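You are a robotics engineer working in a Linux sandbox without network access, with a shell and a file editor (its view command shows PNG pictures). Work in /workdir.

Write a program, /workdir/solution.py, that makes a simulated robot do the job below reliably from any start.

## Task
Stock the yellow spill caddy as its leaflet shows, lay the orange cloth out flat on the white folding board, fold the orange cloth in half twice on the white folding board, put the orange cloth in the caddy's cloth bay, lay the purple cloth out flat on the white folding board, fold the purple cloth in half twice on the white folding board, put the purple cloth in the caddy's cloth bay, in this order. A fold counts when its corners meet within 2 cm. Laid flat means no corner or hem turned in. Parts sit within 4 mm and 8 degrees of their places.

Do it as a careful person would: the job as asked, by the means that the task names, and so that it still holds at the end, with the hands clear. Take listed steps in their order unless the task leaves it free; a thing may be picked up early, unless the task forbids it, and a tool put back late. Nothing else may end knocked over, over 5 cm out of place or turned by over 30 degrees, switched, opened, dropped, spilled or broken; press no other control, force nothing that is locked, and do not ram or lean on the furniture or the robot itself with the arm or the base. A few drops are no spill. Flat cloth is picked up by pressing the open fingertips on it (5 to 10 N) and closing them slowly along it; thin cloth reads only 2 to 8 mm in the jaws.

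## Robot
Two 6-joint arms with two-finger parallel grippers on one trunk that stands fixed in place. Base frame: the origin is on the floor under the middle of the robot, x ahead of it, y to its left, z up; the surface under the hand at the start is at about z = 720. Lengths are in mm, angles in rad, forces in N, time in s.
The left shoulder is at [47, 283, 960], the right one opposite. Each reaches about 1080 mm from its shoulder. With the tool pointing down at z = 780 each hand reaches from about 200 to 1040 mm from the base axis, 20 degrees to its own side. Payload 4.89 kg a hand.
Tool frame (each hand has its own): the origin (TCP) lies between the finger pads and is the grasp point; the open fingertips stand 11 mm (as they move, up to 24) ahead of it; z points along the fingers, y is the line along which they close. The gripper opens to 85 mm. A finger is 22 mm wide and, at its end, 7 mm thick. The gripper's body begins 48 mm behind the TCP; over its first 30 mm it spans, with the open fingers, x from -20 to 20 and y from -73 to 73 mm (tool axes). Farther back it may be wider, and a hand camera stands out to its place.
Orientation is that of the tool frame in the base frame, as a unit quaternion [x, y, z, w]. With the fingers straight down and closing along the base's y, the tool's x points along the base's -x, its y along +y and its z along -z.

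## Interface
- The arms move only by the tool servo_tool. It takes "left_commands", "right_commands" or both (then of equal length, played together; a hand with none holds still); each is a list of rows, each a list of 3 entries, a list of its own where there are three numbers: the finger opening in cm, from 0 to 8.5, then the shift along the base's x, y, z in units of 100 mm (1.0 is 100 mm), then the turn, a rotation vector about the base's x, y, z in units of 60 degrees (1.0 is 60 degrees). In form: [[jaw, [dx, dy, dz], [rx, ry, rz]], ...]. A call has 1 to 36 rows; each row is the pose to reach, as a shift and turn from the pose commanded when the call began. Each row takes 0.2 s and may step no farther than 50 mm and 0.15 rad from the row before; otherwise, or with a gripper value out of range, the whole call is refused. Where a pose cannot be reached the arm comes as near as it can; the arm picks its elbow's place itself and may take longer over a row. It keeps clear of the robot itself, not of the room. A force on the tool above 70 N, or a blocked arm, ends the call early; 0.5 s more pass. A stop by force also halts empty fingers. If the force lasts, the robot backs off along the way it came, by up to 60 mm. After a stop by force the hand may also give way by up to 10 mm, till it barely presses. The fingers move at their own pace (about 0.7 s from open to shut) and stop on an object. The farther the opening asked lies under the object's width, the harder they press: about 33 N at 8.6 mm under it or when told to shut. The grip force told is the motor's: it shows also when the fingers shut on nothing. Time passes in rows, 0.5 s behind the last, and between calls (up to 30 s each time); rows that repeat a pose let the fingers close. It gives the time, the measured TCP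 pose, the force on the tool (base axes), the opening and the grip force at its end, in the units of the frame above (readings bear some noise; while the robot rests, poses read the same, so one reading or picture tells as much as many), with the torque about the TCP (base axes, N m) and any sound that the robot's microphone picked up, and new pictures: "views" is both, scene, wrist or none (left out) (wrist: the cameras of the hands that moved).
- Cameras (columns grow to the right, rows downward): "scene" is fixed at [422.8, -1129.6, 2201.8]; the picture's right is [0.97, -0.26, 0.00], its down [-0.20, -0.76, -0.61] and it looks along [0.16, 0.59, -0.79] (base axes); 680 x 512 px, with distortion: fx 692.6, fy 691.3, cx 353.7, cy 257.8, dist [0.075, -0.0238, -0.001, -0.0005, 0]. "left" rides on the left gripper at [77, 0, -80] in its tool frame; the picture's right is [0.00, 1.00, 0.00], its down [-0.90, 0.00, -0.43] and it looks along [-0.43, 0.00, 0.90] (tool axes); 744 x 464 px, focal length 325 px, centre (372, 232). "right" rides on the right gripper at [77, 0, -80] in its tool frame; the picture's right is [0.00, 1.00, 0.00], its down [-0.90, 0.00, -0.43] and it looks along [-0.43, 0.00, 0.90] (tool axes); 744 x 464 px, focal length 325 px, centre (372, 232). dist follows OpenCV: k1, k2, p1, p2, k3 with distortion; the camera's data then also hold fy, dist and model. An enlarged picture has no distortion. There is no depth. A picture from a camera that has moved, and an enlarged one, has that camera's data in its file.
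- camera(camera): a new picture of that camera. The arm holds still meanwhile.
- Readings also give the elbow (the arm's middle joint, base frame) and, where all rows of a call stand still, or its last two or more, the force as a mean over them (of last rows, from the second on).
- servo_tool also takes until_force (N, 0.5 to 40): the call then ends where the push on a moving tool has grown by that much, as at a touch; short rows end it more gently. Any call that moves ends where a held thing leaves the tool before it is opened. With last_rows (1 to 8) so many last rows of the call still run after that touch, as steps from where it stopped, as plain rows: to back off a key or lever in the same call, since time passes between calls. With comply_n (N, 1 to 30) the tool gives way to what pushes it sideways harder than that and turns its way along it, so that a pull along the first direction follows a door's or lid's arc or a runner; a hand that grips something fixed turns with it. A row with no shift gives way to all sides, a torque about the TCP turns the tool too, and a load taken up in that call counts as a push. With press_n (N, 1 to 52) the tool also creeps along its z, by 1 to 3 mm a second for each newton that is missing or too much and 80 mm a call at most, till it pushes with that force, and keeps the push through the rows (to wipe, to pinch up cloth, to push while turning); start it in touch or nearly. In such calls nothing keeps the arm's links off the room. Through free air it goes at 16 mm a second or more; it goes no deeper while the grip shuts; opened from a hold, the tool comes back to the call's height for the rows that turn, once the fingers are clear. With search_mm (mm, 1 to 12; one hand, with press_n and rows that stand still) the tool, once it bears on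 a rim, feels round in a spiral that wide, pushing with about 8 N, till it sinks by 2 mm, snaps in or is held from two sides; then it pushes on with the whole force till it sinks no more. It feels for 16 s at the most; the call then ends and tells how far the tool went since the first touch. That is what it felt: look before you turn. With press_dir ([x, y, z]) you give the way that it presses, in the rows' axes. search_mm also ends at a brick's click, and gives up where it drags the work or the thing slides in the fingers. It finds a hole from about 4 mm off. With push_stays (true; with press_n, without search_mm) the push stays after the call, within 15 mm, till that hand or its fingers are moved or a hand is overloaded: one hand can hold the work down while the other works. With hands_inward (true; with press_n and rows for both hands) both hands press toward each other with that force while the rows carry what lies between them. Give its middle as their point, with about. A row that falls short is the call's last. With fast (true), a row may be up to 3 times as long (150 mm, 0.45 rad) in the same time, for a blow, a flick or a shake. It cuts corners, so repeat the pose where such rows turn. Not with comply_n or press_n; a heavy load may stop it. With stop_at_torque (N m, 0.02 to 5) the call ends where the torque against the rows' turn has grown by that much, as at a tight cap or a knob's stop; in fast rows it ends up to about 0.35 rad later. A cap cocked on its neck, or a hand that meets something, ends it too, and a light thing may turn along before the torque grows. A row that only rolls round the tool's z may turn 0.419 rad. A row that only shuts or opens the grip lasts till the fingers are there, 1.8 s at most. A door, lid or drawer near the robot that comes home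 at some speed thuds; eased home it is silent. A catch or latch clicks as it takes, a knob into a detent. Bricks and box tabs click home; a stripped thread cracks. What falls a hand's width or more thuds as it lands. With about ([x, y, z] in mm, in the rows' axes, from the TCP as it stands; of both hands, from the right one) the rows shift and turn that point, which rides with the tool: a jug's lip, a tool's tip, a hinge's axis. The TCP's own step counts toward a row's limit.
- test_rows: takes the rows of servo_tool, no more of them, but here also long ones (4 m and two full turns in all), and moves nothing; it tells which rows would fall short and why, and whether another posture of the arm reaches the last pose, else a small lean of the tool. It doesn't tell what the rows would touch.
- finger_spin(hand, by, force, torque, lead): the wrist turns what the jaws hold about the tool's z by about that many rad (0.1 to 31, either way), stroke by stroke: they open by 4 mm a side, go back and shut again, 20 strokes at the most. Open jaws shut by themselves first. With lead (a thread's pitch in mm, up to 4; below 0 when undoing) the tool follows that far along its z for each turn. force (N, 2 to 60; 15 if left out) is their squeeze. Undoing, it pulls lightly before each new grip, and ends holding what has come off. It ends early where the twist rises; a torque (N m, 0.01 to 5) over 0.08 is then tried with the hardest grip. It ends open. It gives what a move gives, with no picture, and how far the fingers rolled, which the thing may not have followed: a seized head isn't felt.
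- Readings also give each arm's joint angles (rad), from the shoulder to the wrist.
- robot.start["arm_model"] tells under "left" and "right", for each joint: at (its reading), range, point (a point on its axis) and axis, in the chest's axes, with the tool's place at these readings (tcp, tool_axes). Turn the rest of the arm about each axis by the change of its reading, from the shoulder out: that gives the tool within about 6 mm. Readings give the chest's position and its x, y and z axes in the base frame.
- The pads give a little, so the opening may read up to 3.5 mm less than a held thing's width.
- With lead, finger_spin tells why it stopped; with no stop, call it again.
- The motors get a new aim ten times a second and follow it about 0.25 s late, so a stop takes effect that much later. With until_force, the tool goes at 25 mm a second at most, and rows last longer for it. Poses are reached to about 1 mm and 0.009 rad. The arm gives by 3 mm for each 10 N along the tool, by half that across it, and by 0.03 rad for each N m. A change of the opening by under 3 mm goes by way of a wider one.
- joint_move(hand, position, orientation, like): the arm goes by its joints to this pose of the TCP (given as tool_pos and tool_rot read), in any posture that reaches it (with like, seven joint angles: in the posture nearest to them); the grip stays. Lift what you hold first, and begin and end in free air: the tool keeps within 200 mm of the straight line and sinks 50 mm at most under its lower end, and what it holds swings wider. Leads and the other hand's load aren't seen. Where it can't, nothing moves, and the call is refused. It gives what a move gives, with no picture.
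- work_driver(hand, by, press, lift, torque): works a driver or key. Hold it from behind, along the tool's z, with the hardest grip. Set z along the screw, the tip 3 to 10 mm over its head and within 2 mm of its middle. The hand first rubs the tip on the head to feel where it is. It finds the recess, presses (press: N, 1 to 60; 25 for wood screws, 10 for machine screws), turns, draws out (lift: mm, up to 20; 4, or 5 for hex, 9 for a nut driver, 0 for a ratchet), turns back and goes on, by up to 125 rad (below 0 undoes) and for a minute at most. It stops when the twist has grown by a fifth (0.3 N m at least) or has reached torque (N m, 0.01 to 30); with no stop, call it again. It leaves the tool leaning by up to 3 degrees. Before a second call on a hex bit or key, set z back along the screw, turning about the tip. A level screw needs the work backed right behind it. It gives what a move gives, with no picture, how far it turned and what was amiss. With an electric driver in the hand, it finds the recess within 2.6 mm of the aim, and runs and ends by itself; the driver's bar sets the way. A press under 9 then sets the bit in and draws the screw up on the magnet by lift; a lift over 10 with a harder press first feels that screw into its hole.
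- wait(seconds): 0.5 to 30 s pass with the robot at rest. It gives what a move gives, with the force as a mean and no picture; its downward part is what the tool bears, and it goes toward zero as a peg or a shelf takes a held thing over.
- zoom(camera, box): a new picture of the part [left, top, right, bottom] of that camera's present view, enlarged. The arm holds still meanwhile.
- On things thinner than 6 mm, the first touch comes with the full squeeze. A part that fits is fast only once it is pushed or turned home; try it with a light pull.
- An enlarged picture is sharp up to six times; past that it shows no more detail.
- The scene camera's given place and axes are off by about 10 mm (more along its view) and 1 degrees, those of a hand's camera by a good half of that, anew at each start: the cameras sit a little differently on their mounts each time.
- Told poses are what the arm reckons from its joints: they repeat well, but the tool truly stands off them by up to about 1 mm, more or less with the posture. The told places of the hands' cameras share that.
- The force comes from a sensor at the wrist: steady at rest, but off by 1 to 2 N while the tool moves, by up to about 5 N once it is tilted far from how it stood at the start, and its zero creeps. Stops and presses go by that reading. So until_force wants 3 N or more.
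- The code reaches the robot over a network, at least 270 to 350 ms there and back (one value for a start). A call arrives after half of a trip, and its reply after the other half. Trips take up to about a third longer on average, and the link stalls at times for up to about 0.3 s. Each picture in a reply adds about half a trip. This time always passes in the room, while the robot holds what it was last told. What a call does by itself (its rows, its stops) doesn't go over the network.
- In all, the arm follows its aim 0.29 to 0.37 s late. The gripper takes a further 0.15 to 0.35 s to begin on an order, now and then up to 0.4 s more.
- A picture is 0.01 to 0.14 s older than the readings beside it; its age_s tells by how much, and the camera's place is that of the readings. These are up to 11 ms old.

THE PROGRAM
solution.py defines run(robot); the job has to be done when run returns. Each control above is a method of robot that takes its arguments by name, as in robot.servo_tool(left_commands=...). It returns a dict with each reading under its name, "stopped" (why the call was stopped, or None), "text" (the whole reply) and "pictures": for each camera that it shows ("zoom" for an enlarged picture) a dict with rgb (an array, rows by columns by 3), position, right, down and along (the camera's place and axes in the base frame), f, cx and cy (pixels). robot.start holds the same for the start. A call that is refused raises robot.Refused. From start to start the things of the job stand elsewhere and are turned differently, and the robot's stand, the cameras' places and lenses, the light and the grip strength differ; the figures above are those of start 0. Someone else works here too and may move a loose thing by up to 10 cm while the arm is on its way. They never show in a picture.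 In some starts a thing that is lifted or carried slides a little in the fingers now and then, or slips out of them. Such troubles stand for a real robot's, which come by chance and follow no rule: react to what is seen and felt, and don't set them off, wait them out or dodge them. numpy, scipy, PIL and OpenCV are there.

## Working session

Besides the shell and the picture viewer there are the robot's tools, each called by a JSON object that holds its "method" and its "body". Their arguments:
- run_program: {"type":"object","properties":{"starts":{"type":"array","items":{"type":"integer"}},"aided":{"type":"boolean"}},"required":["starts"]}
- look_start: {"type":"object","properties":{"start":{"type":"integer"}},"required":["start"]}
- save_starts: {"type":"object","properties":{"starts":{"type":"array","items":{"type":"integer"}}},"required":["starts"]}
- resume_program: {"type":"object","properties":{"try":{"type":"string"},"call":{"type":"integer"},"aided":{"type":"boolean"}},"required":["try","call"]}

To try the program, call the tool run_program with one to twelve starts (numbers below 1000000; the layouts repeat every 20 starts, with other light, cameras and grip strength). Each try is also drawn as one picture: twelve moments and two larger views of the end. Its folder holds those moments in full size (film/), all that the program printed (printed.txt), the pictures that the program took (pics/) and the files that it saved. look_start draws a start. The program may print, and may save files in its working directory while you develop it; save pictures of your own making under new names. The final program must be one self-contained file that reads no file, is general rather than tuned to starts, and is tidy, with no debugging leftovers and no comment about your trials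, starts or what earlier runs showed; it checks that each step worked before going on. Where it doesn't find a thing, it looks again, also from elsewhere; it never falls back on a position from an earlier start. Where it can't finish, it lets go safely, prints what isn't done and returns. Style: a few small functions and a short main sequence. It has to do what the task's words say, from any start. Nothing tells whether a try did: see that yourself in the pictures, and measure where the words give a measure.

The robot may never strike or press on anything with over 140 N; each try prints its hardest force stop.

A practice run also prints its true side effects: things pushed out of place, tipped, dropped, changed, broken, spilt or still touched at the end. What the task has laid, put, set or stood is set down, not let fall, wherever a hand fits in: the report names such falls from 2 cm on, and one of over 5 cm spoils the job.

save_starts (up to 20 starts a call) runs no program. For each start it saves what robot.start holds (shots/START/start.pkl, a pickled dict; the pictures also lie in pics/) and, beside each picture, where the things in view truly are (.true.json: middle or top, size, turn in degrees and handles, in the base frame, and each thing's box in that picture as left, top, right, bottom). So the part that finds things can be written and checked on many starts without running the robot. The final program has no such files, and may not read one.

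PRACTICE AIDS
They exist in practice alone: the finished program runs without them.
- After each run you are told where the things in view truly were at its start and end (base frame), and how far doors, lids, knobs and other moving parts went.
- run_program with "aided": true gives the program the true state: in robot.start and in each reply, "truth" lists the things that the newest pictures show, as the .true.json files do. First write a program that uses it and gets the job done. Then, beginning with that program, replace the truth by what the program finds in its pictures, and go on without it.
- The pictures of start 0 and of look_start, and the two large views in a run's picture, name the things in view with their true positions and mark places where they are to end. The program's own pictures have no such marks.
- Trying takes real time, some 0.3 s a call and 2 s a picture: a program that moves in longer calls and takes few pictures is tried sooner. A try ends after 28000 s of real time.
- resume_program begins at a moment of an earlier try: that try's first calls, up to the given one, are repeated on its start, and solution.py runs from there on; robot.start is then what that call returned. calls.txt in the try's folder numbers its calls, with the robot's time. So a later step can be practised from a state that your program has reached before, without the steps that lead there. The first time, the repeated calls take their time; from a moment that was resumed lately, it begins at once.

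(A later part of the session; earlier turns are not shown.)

```bash
cd /workdir && cat src/e_sight.py src/f_cloth.py
```

```text
# ---------------------------------------------------------------- seeing the cloths

CLOTH_SIZE = 280.0
ABOVE_FINGERS = np.array([-0.154, 0.0, 0.988])
# A colour belongs to the cloth if all rows of its tests weigh it above zero.
Cloth = namedtuple('Cloth', 'name tests')
CLOTHS = [Cloth('orange cloth', [(1, -1.6, 0), (1, 0, -1.6), (-0.1, 1, -0.8)]),
          Cloth('purple cloth', [(0, -1.3, 1), (1, -1, 0), (-0.9, 0, 1)])]
# A point of the outline: the bearing into the cloth, the angle between its edges, and how much of its tip is missing.
Corner = namedtuple('Corner', 'xy inward angle blunt')


def cloth_outline(view, cloth, centre, half, z=BOARD_Z + 2, least=2500):
    """The outline of the cloth's largest patch, in steps of 1 mm and anticlockwise; None if none shows."""
    plan = Plan(view, centre, half, z, min(1.0, half / 160))
    rgb = cv2.GaussianBlur(plan.rgb, (0, 0), 1)
    mask = (rgb @ np.float32(cloth.tests).T).min(axis=2) > 0.004
    mask = cv2.morphologyEx(mask.astype(np.uint8), cv2.MORPH_CLOSE, disc(2))
    found = outlines(cv2.morphologyEx(mask, cv2.MORPH_OPEN, disc(1)))
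    if not found or cv2.contourArea(found[0]) * plan.scale ** 2 < least:
        return None
    ring = gaussian_filter1d(plan.xy(found[0][::-1]), 1.2, axis=0, mode='wrap')
    way = np.r_[0, np.cumsum(np.linalg.norm(np.diff(ring, axis=0), axis=1))]
    return np.array([np.interp(np.arange(0, way[-1]), way, column) for column in ring.T]).T


def area(outline):
    return cv2.contourArea(np.float32(outline))


def middle_of(outline):
    m = cv2.moments(np.float32(outline)[:, None])
    return np.array([m['m10'], m['m01']]) / m['m00']


def corners_of(outline, reach=26):
    """The outline's pointed places, anticlockwise."""
    ahead, behind = np.roll(outline, -reach, axis=0) - outline, np.roll(outline, reach, axis=0) - outline
    angles = (heading(behind.T) - heading(ahead.T)) % 360
    corners = []
    for i in np.flatnonzero((angles < 135) & (angles == minimum_filter1d(angles, 2 * reach, mode='wrap'))):
        edges = [outline[(i + way * np.arange(5, reach + 5)) % len(outline)] for way in (1, -1)]
        a, b = (unit(edge[-8:].mean(axis=0) - edge[:8].mean(axis=0)) for edge in edges)
        along = np.linalg.lstsq(np.c_[a, -b], edges[1].mean(axis=0) - edges[0].mean(axis=0), rcond=None)[0][0]
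        tip = edges[0].mean(axis=0) + along * a
        blunt = np.linalg.norm(outline - tip, axis=1).min()
        corners.append(Corner(tip if blunt < 6 else outline[i], heading(a + b), (heading(b) - heading(a)) % 360, blunt))
    return corners


def enlarged(arms, hand, view, outline):
    """An enlarged picture of the part of the view that holds this outline."""
    pixels = view.pixel(np.insert(outline, 2, BOARD_Z, axis=1))
    return arms.look(hand, np.clip([*pixels.min(axis=0) - 12, *pixels.max(axis=0) + 12], 0, [744, 464] * 2))


def find_cloth(arms, cloth, near):
    """A view of the cloth from above and its outline, looking at this place first and then all over the table."""
    for spot in (near, [800, 320], [800, -400], [800, 0]):
        for last in (False, False, True):
            hand = 'left' if spot[1] > -140 else 'right'
            make_way(arms, hand)
            view = look_at(arms, hand, at(spot, BOARD_Z), 540, 0, -5, ABOVE_FINGERS)
            outline = cloth_outline(view, cloth, [820, spot[1]], 400)
            if outline is None:
                break
            whole = view.shows(view.pixel(np.insert(outline, 2, BOARD_Z, axis=1))[:, None] + [[0, -4], [0, 4]]).all()
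            if last or whole and abs(middle_of(outline)[1] - spot[1]) < 120:
                closer = enlarged(arms, hand, view, outline)
                sharp = cloth_outline(closer, cloth, middle_of(outline), np.ptp(outline, axis=0).max())
                return (view, outline) if sharp is None else (closer, sharp)
            spot = middle_of(outline)
    raise Failed(f'the {cloth.name} was not found')


def corner_near(view, cloth, corner, within, z=BOARD_Z + 2):
    """The outermost corner near this one that a view from close by shows; this one itself if only cloth shows there."""
    outline = cloth_outline(view, cloth, corner.xy, within + 45, z, 400)
    if outline is None or np.linalg.norm(outline - corner.xy, axis=1).min() > within:
        raise Failed(f'the {cloth.name} is not where it should be')
    near = [c for c in corners_of(outline, 22) if np.linalg.norm(c.xy - corner.xy) < within and abs(wrap(c.inward - corner.inward)) < 50]
    print('   close look', corner.xy, [(c.xy, round(c.inward), round(c.angle), round(c.blunt, 1)) for c in near])
    return min(near, key=lambda c: c.xy @ toward(corner.inward), default=corner)


def doubt(view, outline, corner):
    """Under 1 for one of the cloth's own corners lying free; more if it is wide, blunt or crossed by a fold."""
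    plan = Plan(view, corner.xy + 30 * toward(corner.inward), 40, BOARD_Z + 2)
    shade = cv2.GaussianBlur(np.log(plan.rgb.max(axis=2) + 0.03), (0, 0), 1.2)
    inside = cv2.fillPoly(np.zeros(shade.shape, np.uint8), [np.int32(plan.px(outline))], 1)
    depth = np.linalg.norm(plan.xy(np.indices(shade.shape).T) - corner.xy, axis=2)
    slope = np.abs(np.dstack(np.gradient(shade)[::-1]) @ toward(corner.inward))
    crease = np.sort(slope * cv2.erode(inside, disc(5)) * ramp(depth, 58, 22), axis=None)[-40]
    return (max(corner.angle - 90, 0) / 15 + max(70 - corner.angle, 0) / 40
            + corner.blunt / 3.5 * ramp(corner.angle, 45, 80) + crease / 0.022)


def four_corners(outline):
    """The corners of a four-sided outline, anticlockwise from the near right one; None for another shape."""
    corners = corners_of(outline)
    if len(corners) < 4:
        return None
    corners = max(combinations(corners, 4), key=lambda four: area([c.xy for c in four]))
    first = np.argmin([c.xy @ toward(45) for c in corners])
    return corners[first:] + corners[:first]


def sides_of(corners):
    points = np.array([c.xy for c in corners])
    return np.linalg.norm(np.roll(points, -1, axis=0) - points, axis=1)


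def bulge(outline, corners):
    """How far the outline strays from the straight lines between its corners."""
    polygon = np.float32([c.xy for c in corners])
    return max(abs(cv2.pointPolygonTest(polygon, tuple(p), True)) for p in outline[::4])


# ---------------------------------------------------------------- pinching and sliding cloth

BITE = 21.0
CORNER_JAW = 38.0
GATHER = 11.0
TAUT_SPAN = 220.0


def tip_pose(xy, z, rot, jaw):
    """The goal that puts the middle of the fingertips over xy and their lowest edge at z."""
    slant = np.abs(rot.as_matrix()[2])
    return at(xy, z + 9 * slant[0] + (jaw / 2 + 5) * slant[1]) - rot.apply(tip_length(jaw) * UP), rot, jaw


def upright_enough(hand, xy, yaw, best=0):
    """The rotation at this yaw, leaning as nearly by best as may be, with which the hand reaches the place; or None."""
    rots = (ori(yaw, lean) for lean in sorted(range(-27, 34, 3), key=lambda lean: abs(lean - best)))
    return next((rot for rot in rots if all(in_reach(hand, *tip_pose(xy, z, rot, 0)[:2]) for z in (TABLE_Z, 800))), None)


def rub(arms, drifts, jaw, force):
    """Presses the fingertips on the cloth, and slowly brings the jaws to this opening while the hands drift."""
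    arms.go({h: (None, None, None) for h in drifts}, hold=2, press_n=force)
    show(arms, '   press')
    shares = np.minimum(np.arange(1, 11) / 7, 1)
    arms.play({h: [(arms.pos[h] + at(share * np.asarray(drift), 0) + arms.rot[h].apply([0.15 * (row % 2), 0, 0]),
                    arms.rot[h], arms.jaw[h] + share * (jaw - arms.jaw[h])) for row, share in enumerate(shares)]
               for h, drift in drifts.items()}, press_n=force)
    show(arms, '   rubbed')


def squeeze(arms, hands):
    """Shuts once more those jaws that have stopped short of their full force."""
    slack = [h for h in hands if arms.read(h, 'finger_force') < 18]
    if slack:
        arms.play({h: [(arms.pos[h], arms.rot[h], opening) for opening in (arms.width(h) + 3.2, 0)] for h in slack})


def pinch(arms, spots, jaw, z, force):
    """Pinches up the cloth; spots gives each hand its place, rotation and drift."""
    arms.go({h: [tip_pose(xy, z + rise, rot, jaw) for rise in (40, 3)] for h, (xy, rot, _) in spots.items()}, step=30)
    rub(arms, {h: spot[2] for h, spot in spots.items()}, 0, force)
    arms.go({h: (arms.pos[h] + 5 * UP, None, 0) for h in spots}, hold=2)
    squeeze(arms, spots)
    show(arms, '   pinched')


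def rise(arms, hands):
    arms.go({h: (at(arms.pos[h], max(arms.pos[h][2], 810)), None, None) for h in hands}, step=25)


def tip_of(arms, hand):
    return arms.pos[hand] + arms.rot[hand].apply(tip_length(0) * UP)


def check_hold(arms, hands):
    if min(arms.width(h) for h in hands) < 0.5:
        raise Failed('the cloth is not in the fingers')


class Hold:
    """The hands that pinch a cloth, moved as one; facing is the bearing from them into the cloth."""

    def __init__(self, arms, hands, facing):
        tips = {h: tip_of(arms, h) for h in hands}
        self.arms, self.facing, self.tilt = arms, facing, 0
        self.xy = np.mean(list(tips.values()), axis=0)[:2]
        self.height = min(tip[2] for tip in tips.values()) - BOARD_Z
        self.offset = {h: spin(-facing).apply(tips[h] - at(self.xy, 0))[:2] for h in hands}
        self.rot = {h: spin(-facing) * arms.rot[h] for h in hands}
        check_hold(arms, hands)

    def pose(self, hand, x, y, facing, height, tilt):
        rot = Rot.from_euler('yz', [-tilt, facing], degrees=True) * self.rot[hand]
        return tip_pose([x, y] + spin(facing).apply(at(self.offset[hand], 0))[:2], BOARD_Z + height, rot, 0)

    def go(self, *stations, **options):
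        """Moves through stations of (place, facing, height over the board, tilt of the tips toward the cloth)."""
        states = [np.r_[self.xy, self.facing, self.height, self.tilt]]
        for xy, facing, height, tilt in stations:
            turn = wrap(facing - states[-1][2])
            states += list(np.linspace(states[-1], [*xy, states[-1][2] + turn, height, tilt], 2 + int(abs(turn) / 20))[1:])
        self.xy, (self.facing, self.height, self.tilt) = states[-1][:2], states[-1][2:]
        touched = self.arms.go({h: [self.pose(h, *state) for state in states[1:]] for h in self.rot}, **options)
        show(self.arms, '   moved')
        check_hold(self.arms, self.rot)
        return touched

    def widen(self, span):
        """Moves the hands apart to this span, or till the cloth is taut between them."""
        self.offset = {h: span / 2 * unit(offset) for h, offset in self.offset.items()}
        if self.go((self.xy, self.facing, self.height, self.tilt), step=1.5, until_force=3):
            reached = Hold(self.arms, HANDS, self.facing).offset
            self.offset = {h: offset - 2 * unit(offset) for h, offset in reached.items()}


def bite_at(corner):
    return corner.xy + 1.4 * BITE * toward(corner.inward)


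def pinch_corners(arms, cloth, corners, lean=0):
    """Pinches up a corner with each of these hands, the ridge along its diagonal, after a look from close by."""
    rots = {h: upright_enough(h, bite_at(c), c.inward, lean) for h, c in corners.items()}
    if any(rot is None for rot in rots.values()):
        raise Failed(f'a corner of the {cloth.name} is out of reach')
    arms.go({h: (at(arms.pos[h], max(arms.pos[h][2], SAFE_Z)), None, None) for h in corners})
    arms.go({h: [tip_pose(c.xy + ahead * toward(c.inward), z, rots[h], CORNER_JAW) for ahead, z in ((-lean, SAFE_Z), (25 - lean, 795))]
             for h, c in corners.items()}, hold=1)
    corners = {h: c._replace(xy=corner_near(arms.look(h), cloth, c, 20).xy) for h, c in corners.items()}
    middle = np.mean([c.xy for c in corners.values()], axis=0)
    drifts = {h: GATHER * unit(middle - c.xy) if len(corners) == 2 else 3 * toward(c.inward) for h, c in corners.items()}
    pinch(arms, {h: (bite_at(c), rots[h], drifts[h]) for h, c in corners.items()}, CORNER_JAW, BOARD_Z + 2, 8)


def set_down(hold, xy):
    """Lands the held corners and lets go of them."""
    hold.go((xy, hold.facing, 5, min(hold.tilt, 0)), step=18)
    hold.arms.go({h: (None, None, 30) for h in hold.rot}, hold=3)


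def stroke_out(arms, hands):
    """Flattens the ridges of two corners just let go, by drawing them outward under the opening fingertips."""
    inward = {h: unit(arms.rot[h].apply([-1, 0, 0]) * [1, 1, 0]) for h in hands}
    arms.go({h: (arms.pos[h] + 14 * inward[h] + 2 * UP, None, None) for h in hands})
    rub(arms, {h: -16 * inward[h] for h in hands}, 54, 3)
    rise(arms, hands)


def slide(arms, presses, thickness, *way):
    """Slides the cloth under the pressing fingertips along a way of (x, y, facing, scale).

    From there, presses gives each hand its (ahead, left, yaw, lean).
    """
    def poses(x, y, facing, scale, z):
        return {h: tip_pose([x, y] + scale * (ahead * toward(facing) + left * toward(facing + 90)), z, ori(facing + yaw, lean), 72)
                for h, (ahead, left, yaw, lean) in presses.items()}

    if len(presses) == 1:
        make_way(arms, *presses)
    press, level = {'press_n': 3, 'press_dir': [0, 0, -1]}, BOARD_Z + thickness
    arms.go({h: [poses(*way[0], z)[h] for z in (SAFE_Z - 20, BOARD_Z + 40, level)] for h in presses})
    arms.go({h: (None, None, None) for h in presses}, hold=4, **press)
    show(arms, '   press')
    for start, end in zip(way, way[1:]):
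        sunk = {h: (arms.pos[h] - poses(*start, level)[h][0]) * UP for h in presses}
        states = np.linspace(start, end, 2 + int(np.linalg.norm(np.subtract(end, start) * [1, 1, 2, 800]) / 13))
        path = [poses(*state, level) for state in [*states[1:], end]]
        arms.play({h: [(pose[h][0] + sunk[h], *pose[h][1:]) for pose in path] for h in presses}, **press)
        show(arms, '   slid')
    rise(arms, presses)


# ---------------------------------------------------------------- laying a cloth flat

# Two corners that seem to end one hem, named by the hands that take them once that hem is the far one.
Pair = namedtuple('Pair', 'left right')
# A move that was made, the area that showed before it, and whether it was made for want of a good pair.
Step = namedtuple('Step', 'move area makeshift')


def on_board(outline, board):
    return np.abs(outline - board).max() < BOARD_SIZE / 2


def lies_flat(outline):
    """Whether the cloth shows its full size, four whole corners and straight hems."""
    corners = four_corners(outline)
    if corners is None:
        return False
    print('   flat?', round(area(outline) / CLOTH_SIZE ** 2, 3), sides_of(corners), round(bulge(outline, corners), 1),
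          [(round(c.angle), round(c.blunt, 1)) for c in corners])
    return (area(outline) > 0.88 * CLOTH_SIZE ** 2 and sides_of(corners).min() > CLOTH_SIZE - 32 and bulge(outline, corners) < 25
            and all(c.angle < 70 or c.angle < 131 and c.blunt < 6.5 for c in corners))


def can_pinch(hand, corner):
    return (corner.xy[1] * SIDE[hand] > -215 and bite_at(corner)[0] > TABLE_EDGE + 12
            and upright_enough(hand, bite_at(corner), corner.inward) is not None)


def hem_of(pair):
    return pair.left.xy - pair.right.xy


def within_grasp(pair):
    return abs(wrap(heading(hem_of(pair)) - 90)) < 40 and all(map(can_pinch, HANDS, pair))


def likely_pairs(outline, rated):
    """Those pairs of these (doubt, corner) that may end one hem, each with its own doubt."""
    hull = cv2.convexHull(np.float32(outline))[:, 0]
    way = np.cumsum(np.linalg.norm(hull - np.roll(hull, 1, axis=0), axis=1))
    for (left_doubt, left), (right_doubt, right) in permutations(rated, 2):
        pair = Pair(left, right)
        arc = np.subtract(*(way[np.linalg.norm(hull - c.xy, axis=1).argmin()] for c in pair)) % way[-1]
        span, hem = np.linalg.norm(hem_of(pair)), heading(hem_of(pair))
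        skew = max(abs(wrap(left.inward - hem - 135)), abs(wrap(right.inward - hem - 45)))
        if 130 < span < CLOTH_SIZE + 12 and arc < min(CLOTH_SIZE + 25, 0.37 * way[-1]) and skew < 60:
            yield left_doubt + right_doubt + skew / 40 + abs(arc - span) / 30 + abs(CLOTH_SIZE - 8 - span) / 70, pair


def makeshift_pairs(outline, rated):
    """Pairs of one of these (doubt, corner) and a point of the outline nearly a hem's length on, each with its doubt."""
    for (doubted, corner), side in product(rated, (1, -1)):
        ring = np.roll(outline, -np.linalg.norm(outline - corner.xy, axis=1).argmin(), axis=0)[::side]
        for point in ring[np.linalg.norm(ring - corner.xy, axis=1) > 205][:1]:
            chord = heading(point - corner.xy)
            pair = Pair(*(Corner(point, chord + 135 * side, 90, 0), corner)[::side])
            yield doubted + abs(wrap(corner.inward - chord - 45 * side)) / 40, pair


def turn_heap(arms, outline, turn, board):
    """Slides the cloth onto the board, keeping to the near side of the table, and turns it there."""
    (x, y), goal = middle_of(outline), board - [25, 0]
    print('   TURN', round(turn))
    bend = (goal[0], y) if x > goal[0] else (x, goal[1])
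    slide(arms, {'left' if y > -140 else 'right': (0, 0, -turn / 2, 0)}, 8, (x, y, 0, 1), (*bend, 0, 1), (*goal, 0, 1), (*goal, turn, 1))


def fetch_goal(corner, other, board):
    """A place a hem's length from the other corner: toward the board if that is far, else straight on."""
    way = unit(board - [110, 0] - other.xy if np.linalg.norm(other.xy - board) > 250 else corner.xy - other.xy)
    return np.clip(other.xy + 255 * way, board - [140, 200], board + [140, 400])


def fetch(arms, cloth, corner, other, board):
    """With the left hand, draws a corner away from the other end of its hem."""
    print('   FETCH', corner.xy, other.xy)
    make_way(arms, 'left')
    pinch_corners(arms, cloth, {'left': corner})
    hold, goal = Hold(arms, ['left'], corner.inward), fetch_goal(corner, other, board)
    hold.go((hold.xy, hold.facing, 25, 0), (goal, corner.inward + wrap(heading(other.xy - goal) - corner.inward) / 2, 25, 0), step=20)
    set_down(hold, goal)
    rise(arms, ['left'])


def spread(arms, cloth, pair, board):
    """Holds the cloth taut by its far corners, lets it hang past the table's edge and draws it over that onto the board."""
    pinch_corners(arms, cloth, pair._asdict())
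    hold = Hold(arms, HANDS, heading(hem_of(pair)) + 90)
    print('   SPREAD far')
    hold.rot = {h: ori(45 * SIDE[h]) for h in HANDS}
    hold.go((hold.xy + 10 * toward(hold.facing), hold.facing, 70, 0), ((hold.xy + board) / 2 - [70, 0], 180, 220, 0),
            (board - [100, 0], 180, 320, 0))
    hold.widen(TAUT_SPAN)
    hold.go(*((board + [x, 0], 180, z, 0) for x, z in ((-250, 290), (-250, 120), (-170, 70), (90, 20))), step=28)
    set_down(hold, board + [112, 0])
    stroke_out(arms, HANDS)


def trail(hold, board):
    """Lays a cloth that one hand holds across the board, and lets go."""
    tilt = -22 if 'left' in hold.rot else -10
    hold.go((hold.xy, hold.facing, max(250, hold.height), 0), ((hold.xy + board + [-60, 170]) / 2, wrap(hold.facing) / 2 + 50, 330, 0),
            (board + [-60, 170], 100, 370, 0), (board + [-20, -60], 100, 70, tilt), step=30)
    set_down(hold, board + [0, -150])
    rise(hold.arms, list(hold.rot))


def drag(arms, cloth, hand, corner, board):
    """Hangs the cloth by a corner, so that its folds fall out, and trails it over the board."""
    print('   DRAG', hand, corner)
    make_way(arms, hand)
    pinch_corners(arms, cloth, {hand: corner})
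    trail(Hold(arms, [hand], corner.inward), board)


def moves_by_pair(cloth, outline, pair, board, last):
    """The moves that may follow these last ones on the way to spreading the cloth by this pair, as (cost, move, its details)."""
    if np.linalg.norm(hem_of(pair)) < 190:
        for corner, other in permutations(pair):
            if can_pinch('left', corner):
                backward = abs(wrap(heading(corner.xy - fetch_goal(corner, other, board)) - corner.inward))
                yield 0.5 + backward / 45, fetch, (cloth, corner, other)
    elif within_grasp(pair):
        yield 4 * (last[-1:] == [spread]), spread, (cloth, pair)
    else:
        turn = wrap(90 - heading(hem_of(pair)))
        yield 0.5 + (turn / 115) ** 2 + 2 * last.count(turn_heap), turn_heap, (outline, turn)


def open_out(arms, cloth, view, outline, board, history):
    """Makes one move toward laying the cloth flat, and adds it to the history of steps."""
    def options_by(pairs):
        return [(doubted + cost, move, details) for doubted, pair in pairs
                for cost, move, details in moves_by_pair(cloth, outline, pair, board, [step.move for step in history[-2:]])]

    rng = np.random.default_rng(len(history))
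    rated = [(doubt(view, outline, corner) + rng.uniform(0, 0.4), corner) for corner in corners_of(outline)]
    print('   rated', round(area(outline) / CLOTH_SIZE ** 2, 2), [(round(d, 1), c.xy.round()) for d, c in rated])
    steps = [step for step in history if step.move is not turn_heap]
    idle = sum(step.area > 0.92 * area(outline) for step in takewhile(lambda step: not step.makeshift, steps[::-1]))
    options = options_by(likely_pairs(outline, [r for r in rated if r[0] < 6]))
    print('   pairs', [(round(c, 1), m.__name__) for c, m, d in sorted(options, key=lambda o: o[0])[:4]])
    makeshift = not options or idle > 1 and area(outline) < 0.75 * CLOTH_SIZE ** 2
    if makeshift:
        options = options_by(makeshift_pairs(outline, rated))
        print('   MAKESHIFT pairs', [(round(c, 1), m.__name__) for c, m, d in sorted(options, key=lambda o: o[0])[:4]])
    if makeshift and (not options or sum(step.makeshift for step in steps) % 4 == 3):
        options = [(doubted - SIDE[hand] * corner.xy[1] / 1000, drag, (cloth, hand, corner))
                   for (doubted, corner), hand in product(rated, HANDS) if can_pinch(hand, corner)]
    _, move, details = min(options, key=lambda option: option[0], default=(0, turn_heap, (outline, 60)))
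    history.append(Step(move, area(outline), makeshift))
    move(arms, *details, board)


def let_go(arms, board):
    """Ends a failed move: a cloth that still hangs from a hand is laid on the board, and the hands are parked."""
    holding = [h for h in HANDS if arms.jaw[h] == 0 and arms.width(h) > 0.5 and arms.rot[h].apply(UP)[2] < -0.75
               and (arms.pos[h][2] > 810 or arms.pos[h][0] < 600)][:1]
    free = [h for h in HANDS if h not in holding]
    arms.go({h: (None, None, max(30, arms.jaw[h])) for h in free}, hold=2)
    park(arms, *free)
    for h in holding:
        with suppress(Failed):
            trail(Hold(arms, [h], heading(arms.rot[h].apply([-1, 0, 0]))), board)
        arms.go({h: (None, None, 30)}, hold=2)
        park(arms, h)
```

```bash
cd /workdir && cat src/b_calib.py src/c_parts.py
```

```text
# ---------------------------------------------------------------- board and calibration

def find_board(view):
    """Centre and corners of the white board, or None."""
    plan = Plan(view, view.point([372, 200], BOARD_Z), 400, BOARD_Z, 2.0)
    pale = plan.rgb.min(axis=2)
    mask = cv2.morphologyEx((pale > 0.68 * np.percentile(pale, 92)).astype(np.uint8), cv2.MORPH_OPEN, disc(16))
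    for outline in outlines(mask):
        rect = cv2.minAreaRect(plan.xy(outline).astype(np.float32))
        if np.abs(np.array(rect[1]) - BOARD_SIZE).max() < 25:
            return np.array(rect[0]), cv2.boxPoints(rect)
    return None


def find_dot(view, near):
    """Pixel of the board's screw head near this place, or None."""
    plan = Plan(view, near, 26, BOARD_Z, 0.5)
    grey = cv2.GaussianBlur(plan.rgb.mean(axis=2), (0, 0), 1)
    around = cv2.morphologyEx(grey, cv2.MORPH_CLOSE, disc(13))
    dark = 1 - grey / (around + 1e-3)
    for outline in outlines((dark > 0.17) & (around > 0.6 * np.percentile(grey, 80))):
        middle, radius = cv2.minEnclosingCircle(outline)
        if 5 < radius < 10.5 and cv2.contourArea(outline) > 2.1 * radius ** 2:
            weight = dark * cv2.circle(np.zeros_like(dark), np.int32(np.round(middle)), int(radius + 3), 1, -1)
            m = cv2.moments(np.maximum(weight - 0.06, 0))
            return view.pixel(at(plan.xy([m['m10'] / m['m00'], m['m01'] / m['m00']]), BOARD_Z))
    return None


def fit_mount(views, dots):
    """The mount error that makes all views agree on the board's four screw heads, or None."""
    seen = [(view.picture, i, find_dot(view, dot)) for view in views for i, dot in enumerate(dots)]
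    seen = [s for s in seen if s[2] is not None]
    middle = dots.mean(axis=0)
    bearings = heading(dots[0] - middle) + 90 * np.round((heading((dots - middle).T) - heading(dots[0] - middle)) / 90)

    def misses(p):
        places = p[6:9] + [at(DOT_RADIUS * toward(b + p[9]), 0) for b in bearings]
        errors = [View(picture, p[:6]).pixel(places[i]) - pixel for picture, i, pixel in seen]
        return np.r_[np.ravel(errors), p[:3] / 40, p[3:6] / 3, (p[8] - BOARD_Z) / 2]

    fit = least_squares(misses, np.r_[np.zeros(6), middle, BOARD_Z, 0], loss='soft_l1', f_scale=0.4)
    fit = least_squares(misses, fit.x, loss='cauchy', f_scale=0.4)
    return fit.x[:6] if (np.abs(fit.fun[:-7]) < 0.8).sum() >= 20 else None


def calibrate(arms, hand):
    """Finds the board, and from it the hand camera's mount error and colour cast; gives the board's centre."""
    side = SIDE[hand]
    for spot in ([780, 0], [780, 150 * side], [700, -100 * side], [860, 0]):
        views = [look_at(arms, hand, at(spot, TABLE_Z), 390, -15 * side, -10)]
        board = find_board(views[0])
        if board is None:
            continue
        centre, corners = board
        for yaw, lean in ((-60, 8), (-110, -5), (-20, 20), (35, -10)):
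            views.append(look_at(arms, hand, at(centre, BOARD_Z), 350, yaw * side, lean))
        mount = fit_mount(views, centre + 0.93 * (corners - centre))
        if mount is not None:
            arms.mount[hand] = mount
            white = np.median(Plan(views[0], centre, 120, BOARD_Z, 4).rgb.reshape(-1, 3), axis=0)
            arms.gain[hand] = 0.8 / white
            park(arms, hand)
            return find_board(View(views[0].picture, mount))[0]
    raise Failed('the folding board was not found')


# ---------------------------------------------------------------- finding the caddy and the tubes

CADDY_TOP = 750.0
BAY_Z = 724.0
CADDY_HALF = np.array([165.0, 122.0])
BAY_HALF = np.array([160.0, 86.0])
HOLE_ROW = 88.0
BAY_ROW = -31.0
CAP_HEIGHT = 15.0
LABEL_HALF_ANGLE = 74.0
# In the leaflet's order; hole is the place of its hole along the caddy, shades its range of brightness.
Tube = namedtuple('Tube', 'name radius height hole hue shades')
TUBES = [Tube('granule shaker', 23.5, 105, 130.5, 115, (0.08, 1.2)),
         Tube('degreaser bottle', 19.0, 95, 63.7, 228, (0.1, 1.2)),
         Tube('glove tube', 16.0, 85, 4.0, 178, (0.1, 1.2)),
         Tube('waste bag tube', 13.0, 85, -50.0, None, (-0.1, 0.21)),
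         Tube('test strip tube', 10.5, 70, -97.7, 0, (0.14, 1.2)),
         Tube('bag tie tube', 8.5, 75, -140.7, None, (0.13, 0.64))]


class Caddy(namedtuple('Caddy', 'centre yaw')):
    """Pose of the caddy; yaw points along the holes toward the largest."""

    def place(self, along, across):
        return self.centre + along * toward(self.yaw) + across * toward(self.yaw - 90)


def slopes(image, soft, blur=1.0):
    """Two channels of unit arrows toward the brighter side, shorter where the slope is under soft."""
    smooth = cv2.GaussianBlur(image.astype(np.float32), (0, 0), blur)
    arrows = np.dstack(np.gradient(smooth)[::-1])
    return arrows / np.sqrt((arrows ** 2).sum(axis=2, keepdims=True) + np.float32(soft ** 2))


def match(arrows, shape):
    """For each pixel, how well (up to 1) the arrows fit the edges of a bright shape centred there."""
    edges = np.dstack(np.gradient(cv2.GaussianBlur(shape.astype(np.float32), (0, 0), 0.6))[::-1])
    edges /= np.linalg.norm(edges, axis=2).sum()
    return sum(cv2.filter2D(arrows[..., i], -1, edges[..., i], borderType=cv2.BORDER_CONSTANT) for i in (0, 1))


def round_shape(radius):
    steps = np.arange(-int(radius) - 4, int(radius) + 5)
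    return np.clip(radius + 0.5 - np.hypot(*np.meshgrid(steps, steps)), 0, 1)


def peak(score):
    """Value and sub-pixel place (column, row) of the highest score."""
    row, col = np.unravel_index(score[1:-1, 1:-1].argmax(), np.subtract(score.shape, 2))
    patch = score[row:row + 3, col:col + 3]
    shift = [(a - c) / (2 * min(a - 2 * b + c, -1e-9)) for a, b, c in (patch[1], patch[:, 1])]
    return float(patch[1, 1]), np.array([col + 1, row + 1]) + np.clip(shift, -0.5, 0.5)


def yellowness(rgb):
    return np.maximum(np.minimum(rgb[..., 0], 1.5 * rgb[..., 1]) - rgb[..., 2], 0)


def colour_likeness(rgb, hue, shades):
    """From 0 to 1: how like this hue (None for black, grey and white) and range of brightness."""
    bright = rgb.max(axis=-1)
    like = ramp(bright, shades[0] - 0.04, shades[0] + 0.04) * ramp(bright, shades[1] + 0.04, shades[1] - 0.04)
    if hue is None:
        greenish = (rgb[..., 1] - rgb[..., 0]) / (bright + 0.15)
        return like * ramp(greenish, 0.11, 0.06) * ramp(np.ptp(rgb, axis=-1) / (bright + 0.15), 0.4, 0.28)
    hsv = cv2.cvtColor(rgb.astype(np.float32), cv2.COLOR_RGB2HSV)
    return like * ramp(hsv[..., 1], 0.32, 0.5) * ramp(np.abs(wrap(hsv[..., 0] - hue)), 35, 23)


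def caddy_shape(yaw, scale):
    """The caddy's top face as a plan shows it."""
    steps = np.arange(-int(212 / scale), int(212 / scale) + 1) * scale
    grid = np.dstack(np.meshgrid(steps, steps))
    along, across = grid @ toward(yaw), grid @ toward(yaw - 90)
    depth = np.minimum(CADDY_HALF[0] - np.abs(along), CADDY_HALF[1] - np.abs(across))
    depth = np.minimum(depth, np.maximum(np.abs(along) - BAY_HALF[0], np.abs(across - BAY_ROW) - BAY_HALF[1]))
    for tube in TUBES:
        depth = np.minimum(depth, np.hypot(along - tube.hole, across - HOLE_ROW) - tube.radius - 1.5)
    return np.clip(depth / scale + 0.5, 0, 1)


def find_caddy(view, caddy, spread=180, least=0.4):
    """The caddy's pose, turned from the given one by spread at most, or None."""
    for scale, half, turns in ((3.0, 330, np.arange(-spread, spread + 1, 3)), (1.5, 225, np.arange(-2, 2.1, 0.4))):
        plan = Plan(view, caddy.centre, half, CADDY_TOP, scale)
        arrows = slopes(yellowness(plan.rgb), 0.015, 0.7)
        score, spot, yaw = max(((*peak(match(arrows, caddy_shape(yaw, scale))), yaw) for yaw in caddy.yaw + turns),
                               key=lambda found: found[0])
        caddy = Caddy(plan.xy(spot), yaw)
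    DEBUG['caddy'] = score
    return caddy if score > least else None


def find_hole(view, tube, near):
    """Centre of the tube's empty hole, if it shows within a few mm of this place; else None."""
    plan = Plan(view, near, tube.radius + 12, CADDY_TOP - 1.5, 0.4)
    score, spot = peak(-match(slopes(yellowness(plan.rgb), 0.012, 1.5), round_shape((tube.radius + 1.2) / 0.4)))
    DEBUG['hole'] = score
    return plan.xy(spot) if score > 0.5 and np.linalg.norm(plan.xy(spot) - near) < 6 else None


def tube_wall(view, tube, xy, bearings, heights):
    """The tube's wall unrolled: a row a height, a column a bearing."""
    angle, z = np.meshgrid(np.radians(bearings), heights)
    return view.sample(np.dstack([xy[0] + tube.radius * np.cos(angle), xy[1] + tube.radius * np.sin(angle), z]))


def find_tube(view, tube, near, half, foot=TABLE_Z):
    """Where the tube stands upright within half of this place, or None."""
    scale = 0.5 if half < 80 else 1.0
    plan = Plan(view, near, half + tube.radius, foot + tube.height, scale)
    pale = plan.rgb.min(axis=2)
    inner = round_shape(0.8 * tube.radius / scale)
    white = cv2.filter2D(np.clip(pale / 0.55, 0, 1), -1, inner / inner.sum())
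    scores = match(slopes(pale, 0.012 * scale, 0.7 / scale), round_shape((tube.radius - 0.8) / scale)) * white ** 2
    found = []
    for _ in range(3):
        score, spot = peak(scores)
        xy = plan.xy(spot)
        cv2.circle(scores, np.int32(spot), int(tube.radius / scale), 0, -1)
        wall = tube_wall(view, tube, xy, heading(view.centre[:2] - xy) + np.arange(-30, 31, 10),
                         foot + tube.height - CAP_HEIGHT - np.arange(3, 9))
        found.append((score - 0.3 + 0.3 * colour_likeness(wall, tube.hue, tube.shades).mean(), xy))
    DEBUG['tube'] = found
    score, xy = max(found, key=lambda f: f[0])
    return xy if score > 0.55 else None


def find_label(view, tube, xy, foot):
    """The bearing that the tube's label faces."""
    bearings = heading(view.centre[:2] - xy) + np.arange(-62, 63)
    rows = tube_wall(view, tube, xy, bearings, foot + np.arange(35, tube.height - 26, 0.5))
    pale = cv2.GaussianBlur(np.percentile(rows.min(axis=2), 80, axis=0)[None], (0, 0), 2)[0]
    rise = np.log((pale[12:] + 0.1) / (pale[:-12] + 0.1))
    edge = np.abs(rise).argmax()
    DEBUG['label'] = rise[edge]
    if abs(rise[edge]) < 0.2:
        return bearings[62] + (0 if pale.mean() > 0.3 else 180)
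    return bearings[edge + 6] + np.sign(rise[edge]) * LABEL_HALF_ANGLE


def likeness(view, tube):
    """For each pixel: how like the tube's body it is, how like its cap, either, and whether it shows."""
    rgb = cv2.GaussianBlur(view.picture['rgb'] * view.gain / 255, (0, 0), 0.7)
    body = colour_likeness(rgb, tube.hue, tube.shades)
    cap = colour_likeness(rgb, None, (0.4, 2)) * (1 - 0.6 * body)
    shown = view.shows(np.dstack(np.meshgrid(np.arange(rgb.shape[1]), np.arange(rgb.shape[0]))))
    maps = np.dstack([body, cap, np.maximum(body, cap)]) - 0.5
    return cv2.GaussianBlur(maps * shown[..., None], (0, 0), 1)


def tube_ends(tube, guesses):
    """Foot and axis for rows of (x, y of the middle, lowest z, bearing, rise)."""
    bearing, rise = np.radians(guesses[:, 3:].T)
    axis = np.c_[np.cos(bearing) * np.cos(rise), np.sin(bearing) * np.cos(rise), np.sin(rise)]
    z = guesses[:, 2] + tube.radius * np.abs(np.cos(rise)) + tube.height / 2 * np.abs(np.sin(rise))
    return np.c_[guesses[:, :2], z] - axis * tube.height / 2, axis


def pose_scores(view, maps, tube, guesses):
    """How well each guess puts the tube's colours inside its outline and other colours outside."""
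    foot, axis = tube_ends(tube, guesses)
    sight = view.centre - foot - axis * tube.height / 2
    side = np.cross(axis, sight)
    side /= np.linalg.norm(side, axis=1, keepdims=True)
    front = np.cross(side, axis)
    rim = front * np.sign((axis * sight).sum(axis=1, keepdims=True))
    r, h = tube.radius, tube.height

    def fit(points, kind):
        col, row = np.round(view.pixel(points)).astype(int).T
        return maps[row.clip(0, maps.shape[0] - 1), col.clip(0, maps.shape[1] - 1), kind]

    total = 0
    stations = [(2, 0), (14, 0), (28, 0), (h / 2, 2), (h - 23, 0), (h - 18, 0), (h - 12, 1), (h - 3, 1)]
    for along, kind in stations:
        middle = foot + axis * along
        total += sum(fit(middle + r * (s * side + np.sqrt(1 - s * s) * front), kind) for s in (-0.8, 0, 0.8))
        total -= sum(fit(middle + (r + 2.5) * s * side, kind % 2) for s in (-1, 1))
    total -= 3 * fit(foot - 2.5 * axis + (r + 1) * rim, 0) + 3 * fit(foot + (h + 2.5) * axis - (r + 1) * rim, 1)
    total += 3 * fit(foot + (h - 1) * axis - (r - 2) * rim * (rim * front).sum(axis=1, keepdims=True).clip(0), 1)
    return total / 24.5


def fit_tube(views, tube, near, spread):
    """The score (up to 1) and the row (see tube_ends) that best explain the views, however the tube lies."""
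    rng = np.random.default_rng(0)
    maps = [likeness(view, tube) for view in views]

    def scores(guesses):
        guesses[:, 2] = guesses[:, 2].clip(TABLE_Z, CADDY_TOP)
        guesses[:, 4] = guesses[:, 4].clip(-90, 90)
        return np.mean([pose_scores(v, m, tube, guesses) for v, m in zip(views, maps)], axis=0)

    count = 60000
    guesses = np.c_[near[:2] + rng.uniform(-spread, spread, (count, 2)),
                    rng.choice([TABLE_Z, BAY_Z, CADDY_TOP], count, p=[0.45, 0.45, 0.1]),
                    rng.uniform(-180, 180, count), rng.choice([-30, 0, 0, 0, 0, 25, 50, 90], count)]
    guesses = guesses[np.argsort(-scores(guesses))[:60]]
    for size in np.geomspace(1, 0.04, 36):
        tries = guesses[:, None] + rng.normal(size=(len(guesses), 60, 5)) * size * [8, 8, 5, 25, 20]
        tries[:, 0] = guesses
        marks = scores(tries.reshape(-1, 5)).reshape(len(guesses), -1)
        guesses = tries[np.arange(len(guesses)), marks.argmax(axis=1)]
    return marks.max(), guesses[marks.max(axis=1).argmax()]
DEBUG = {}
```

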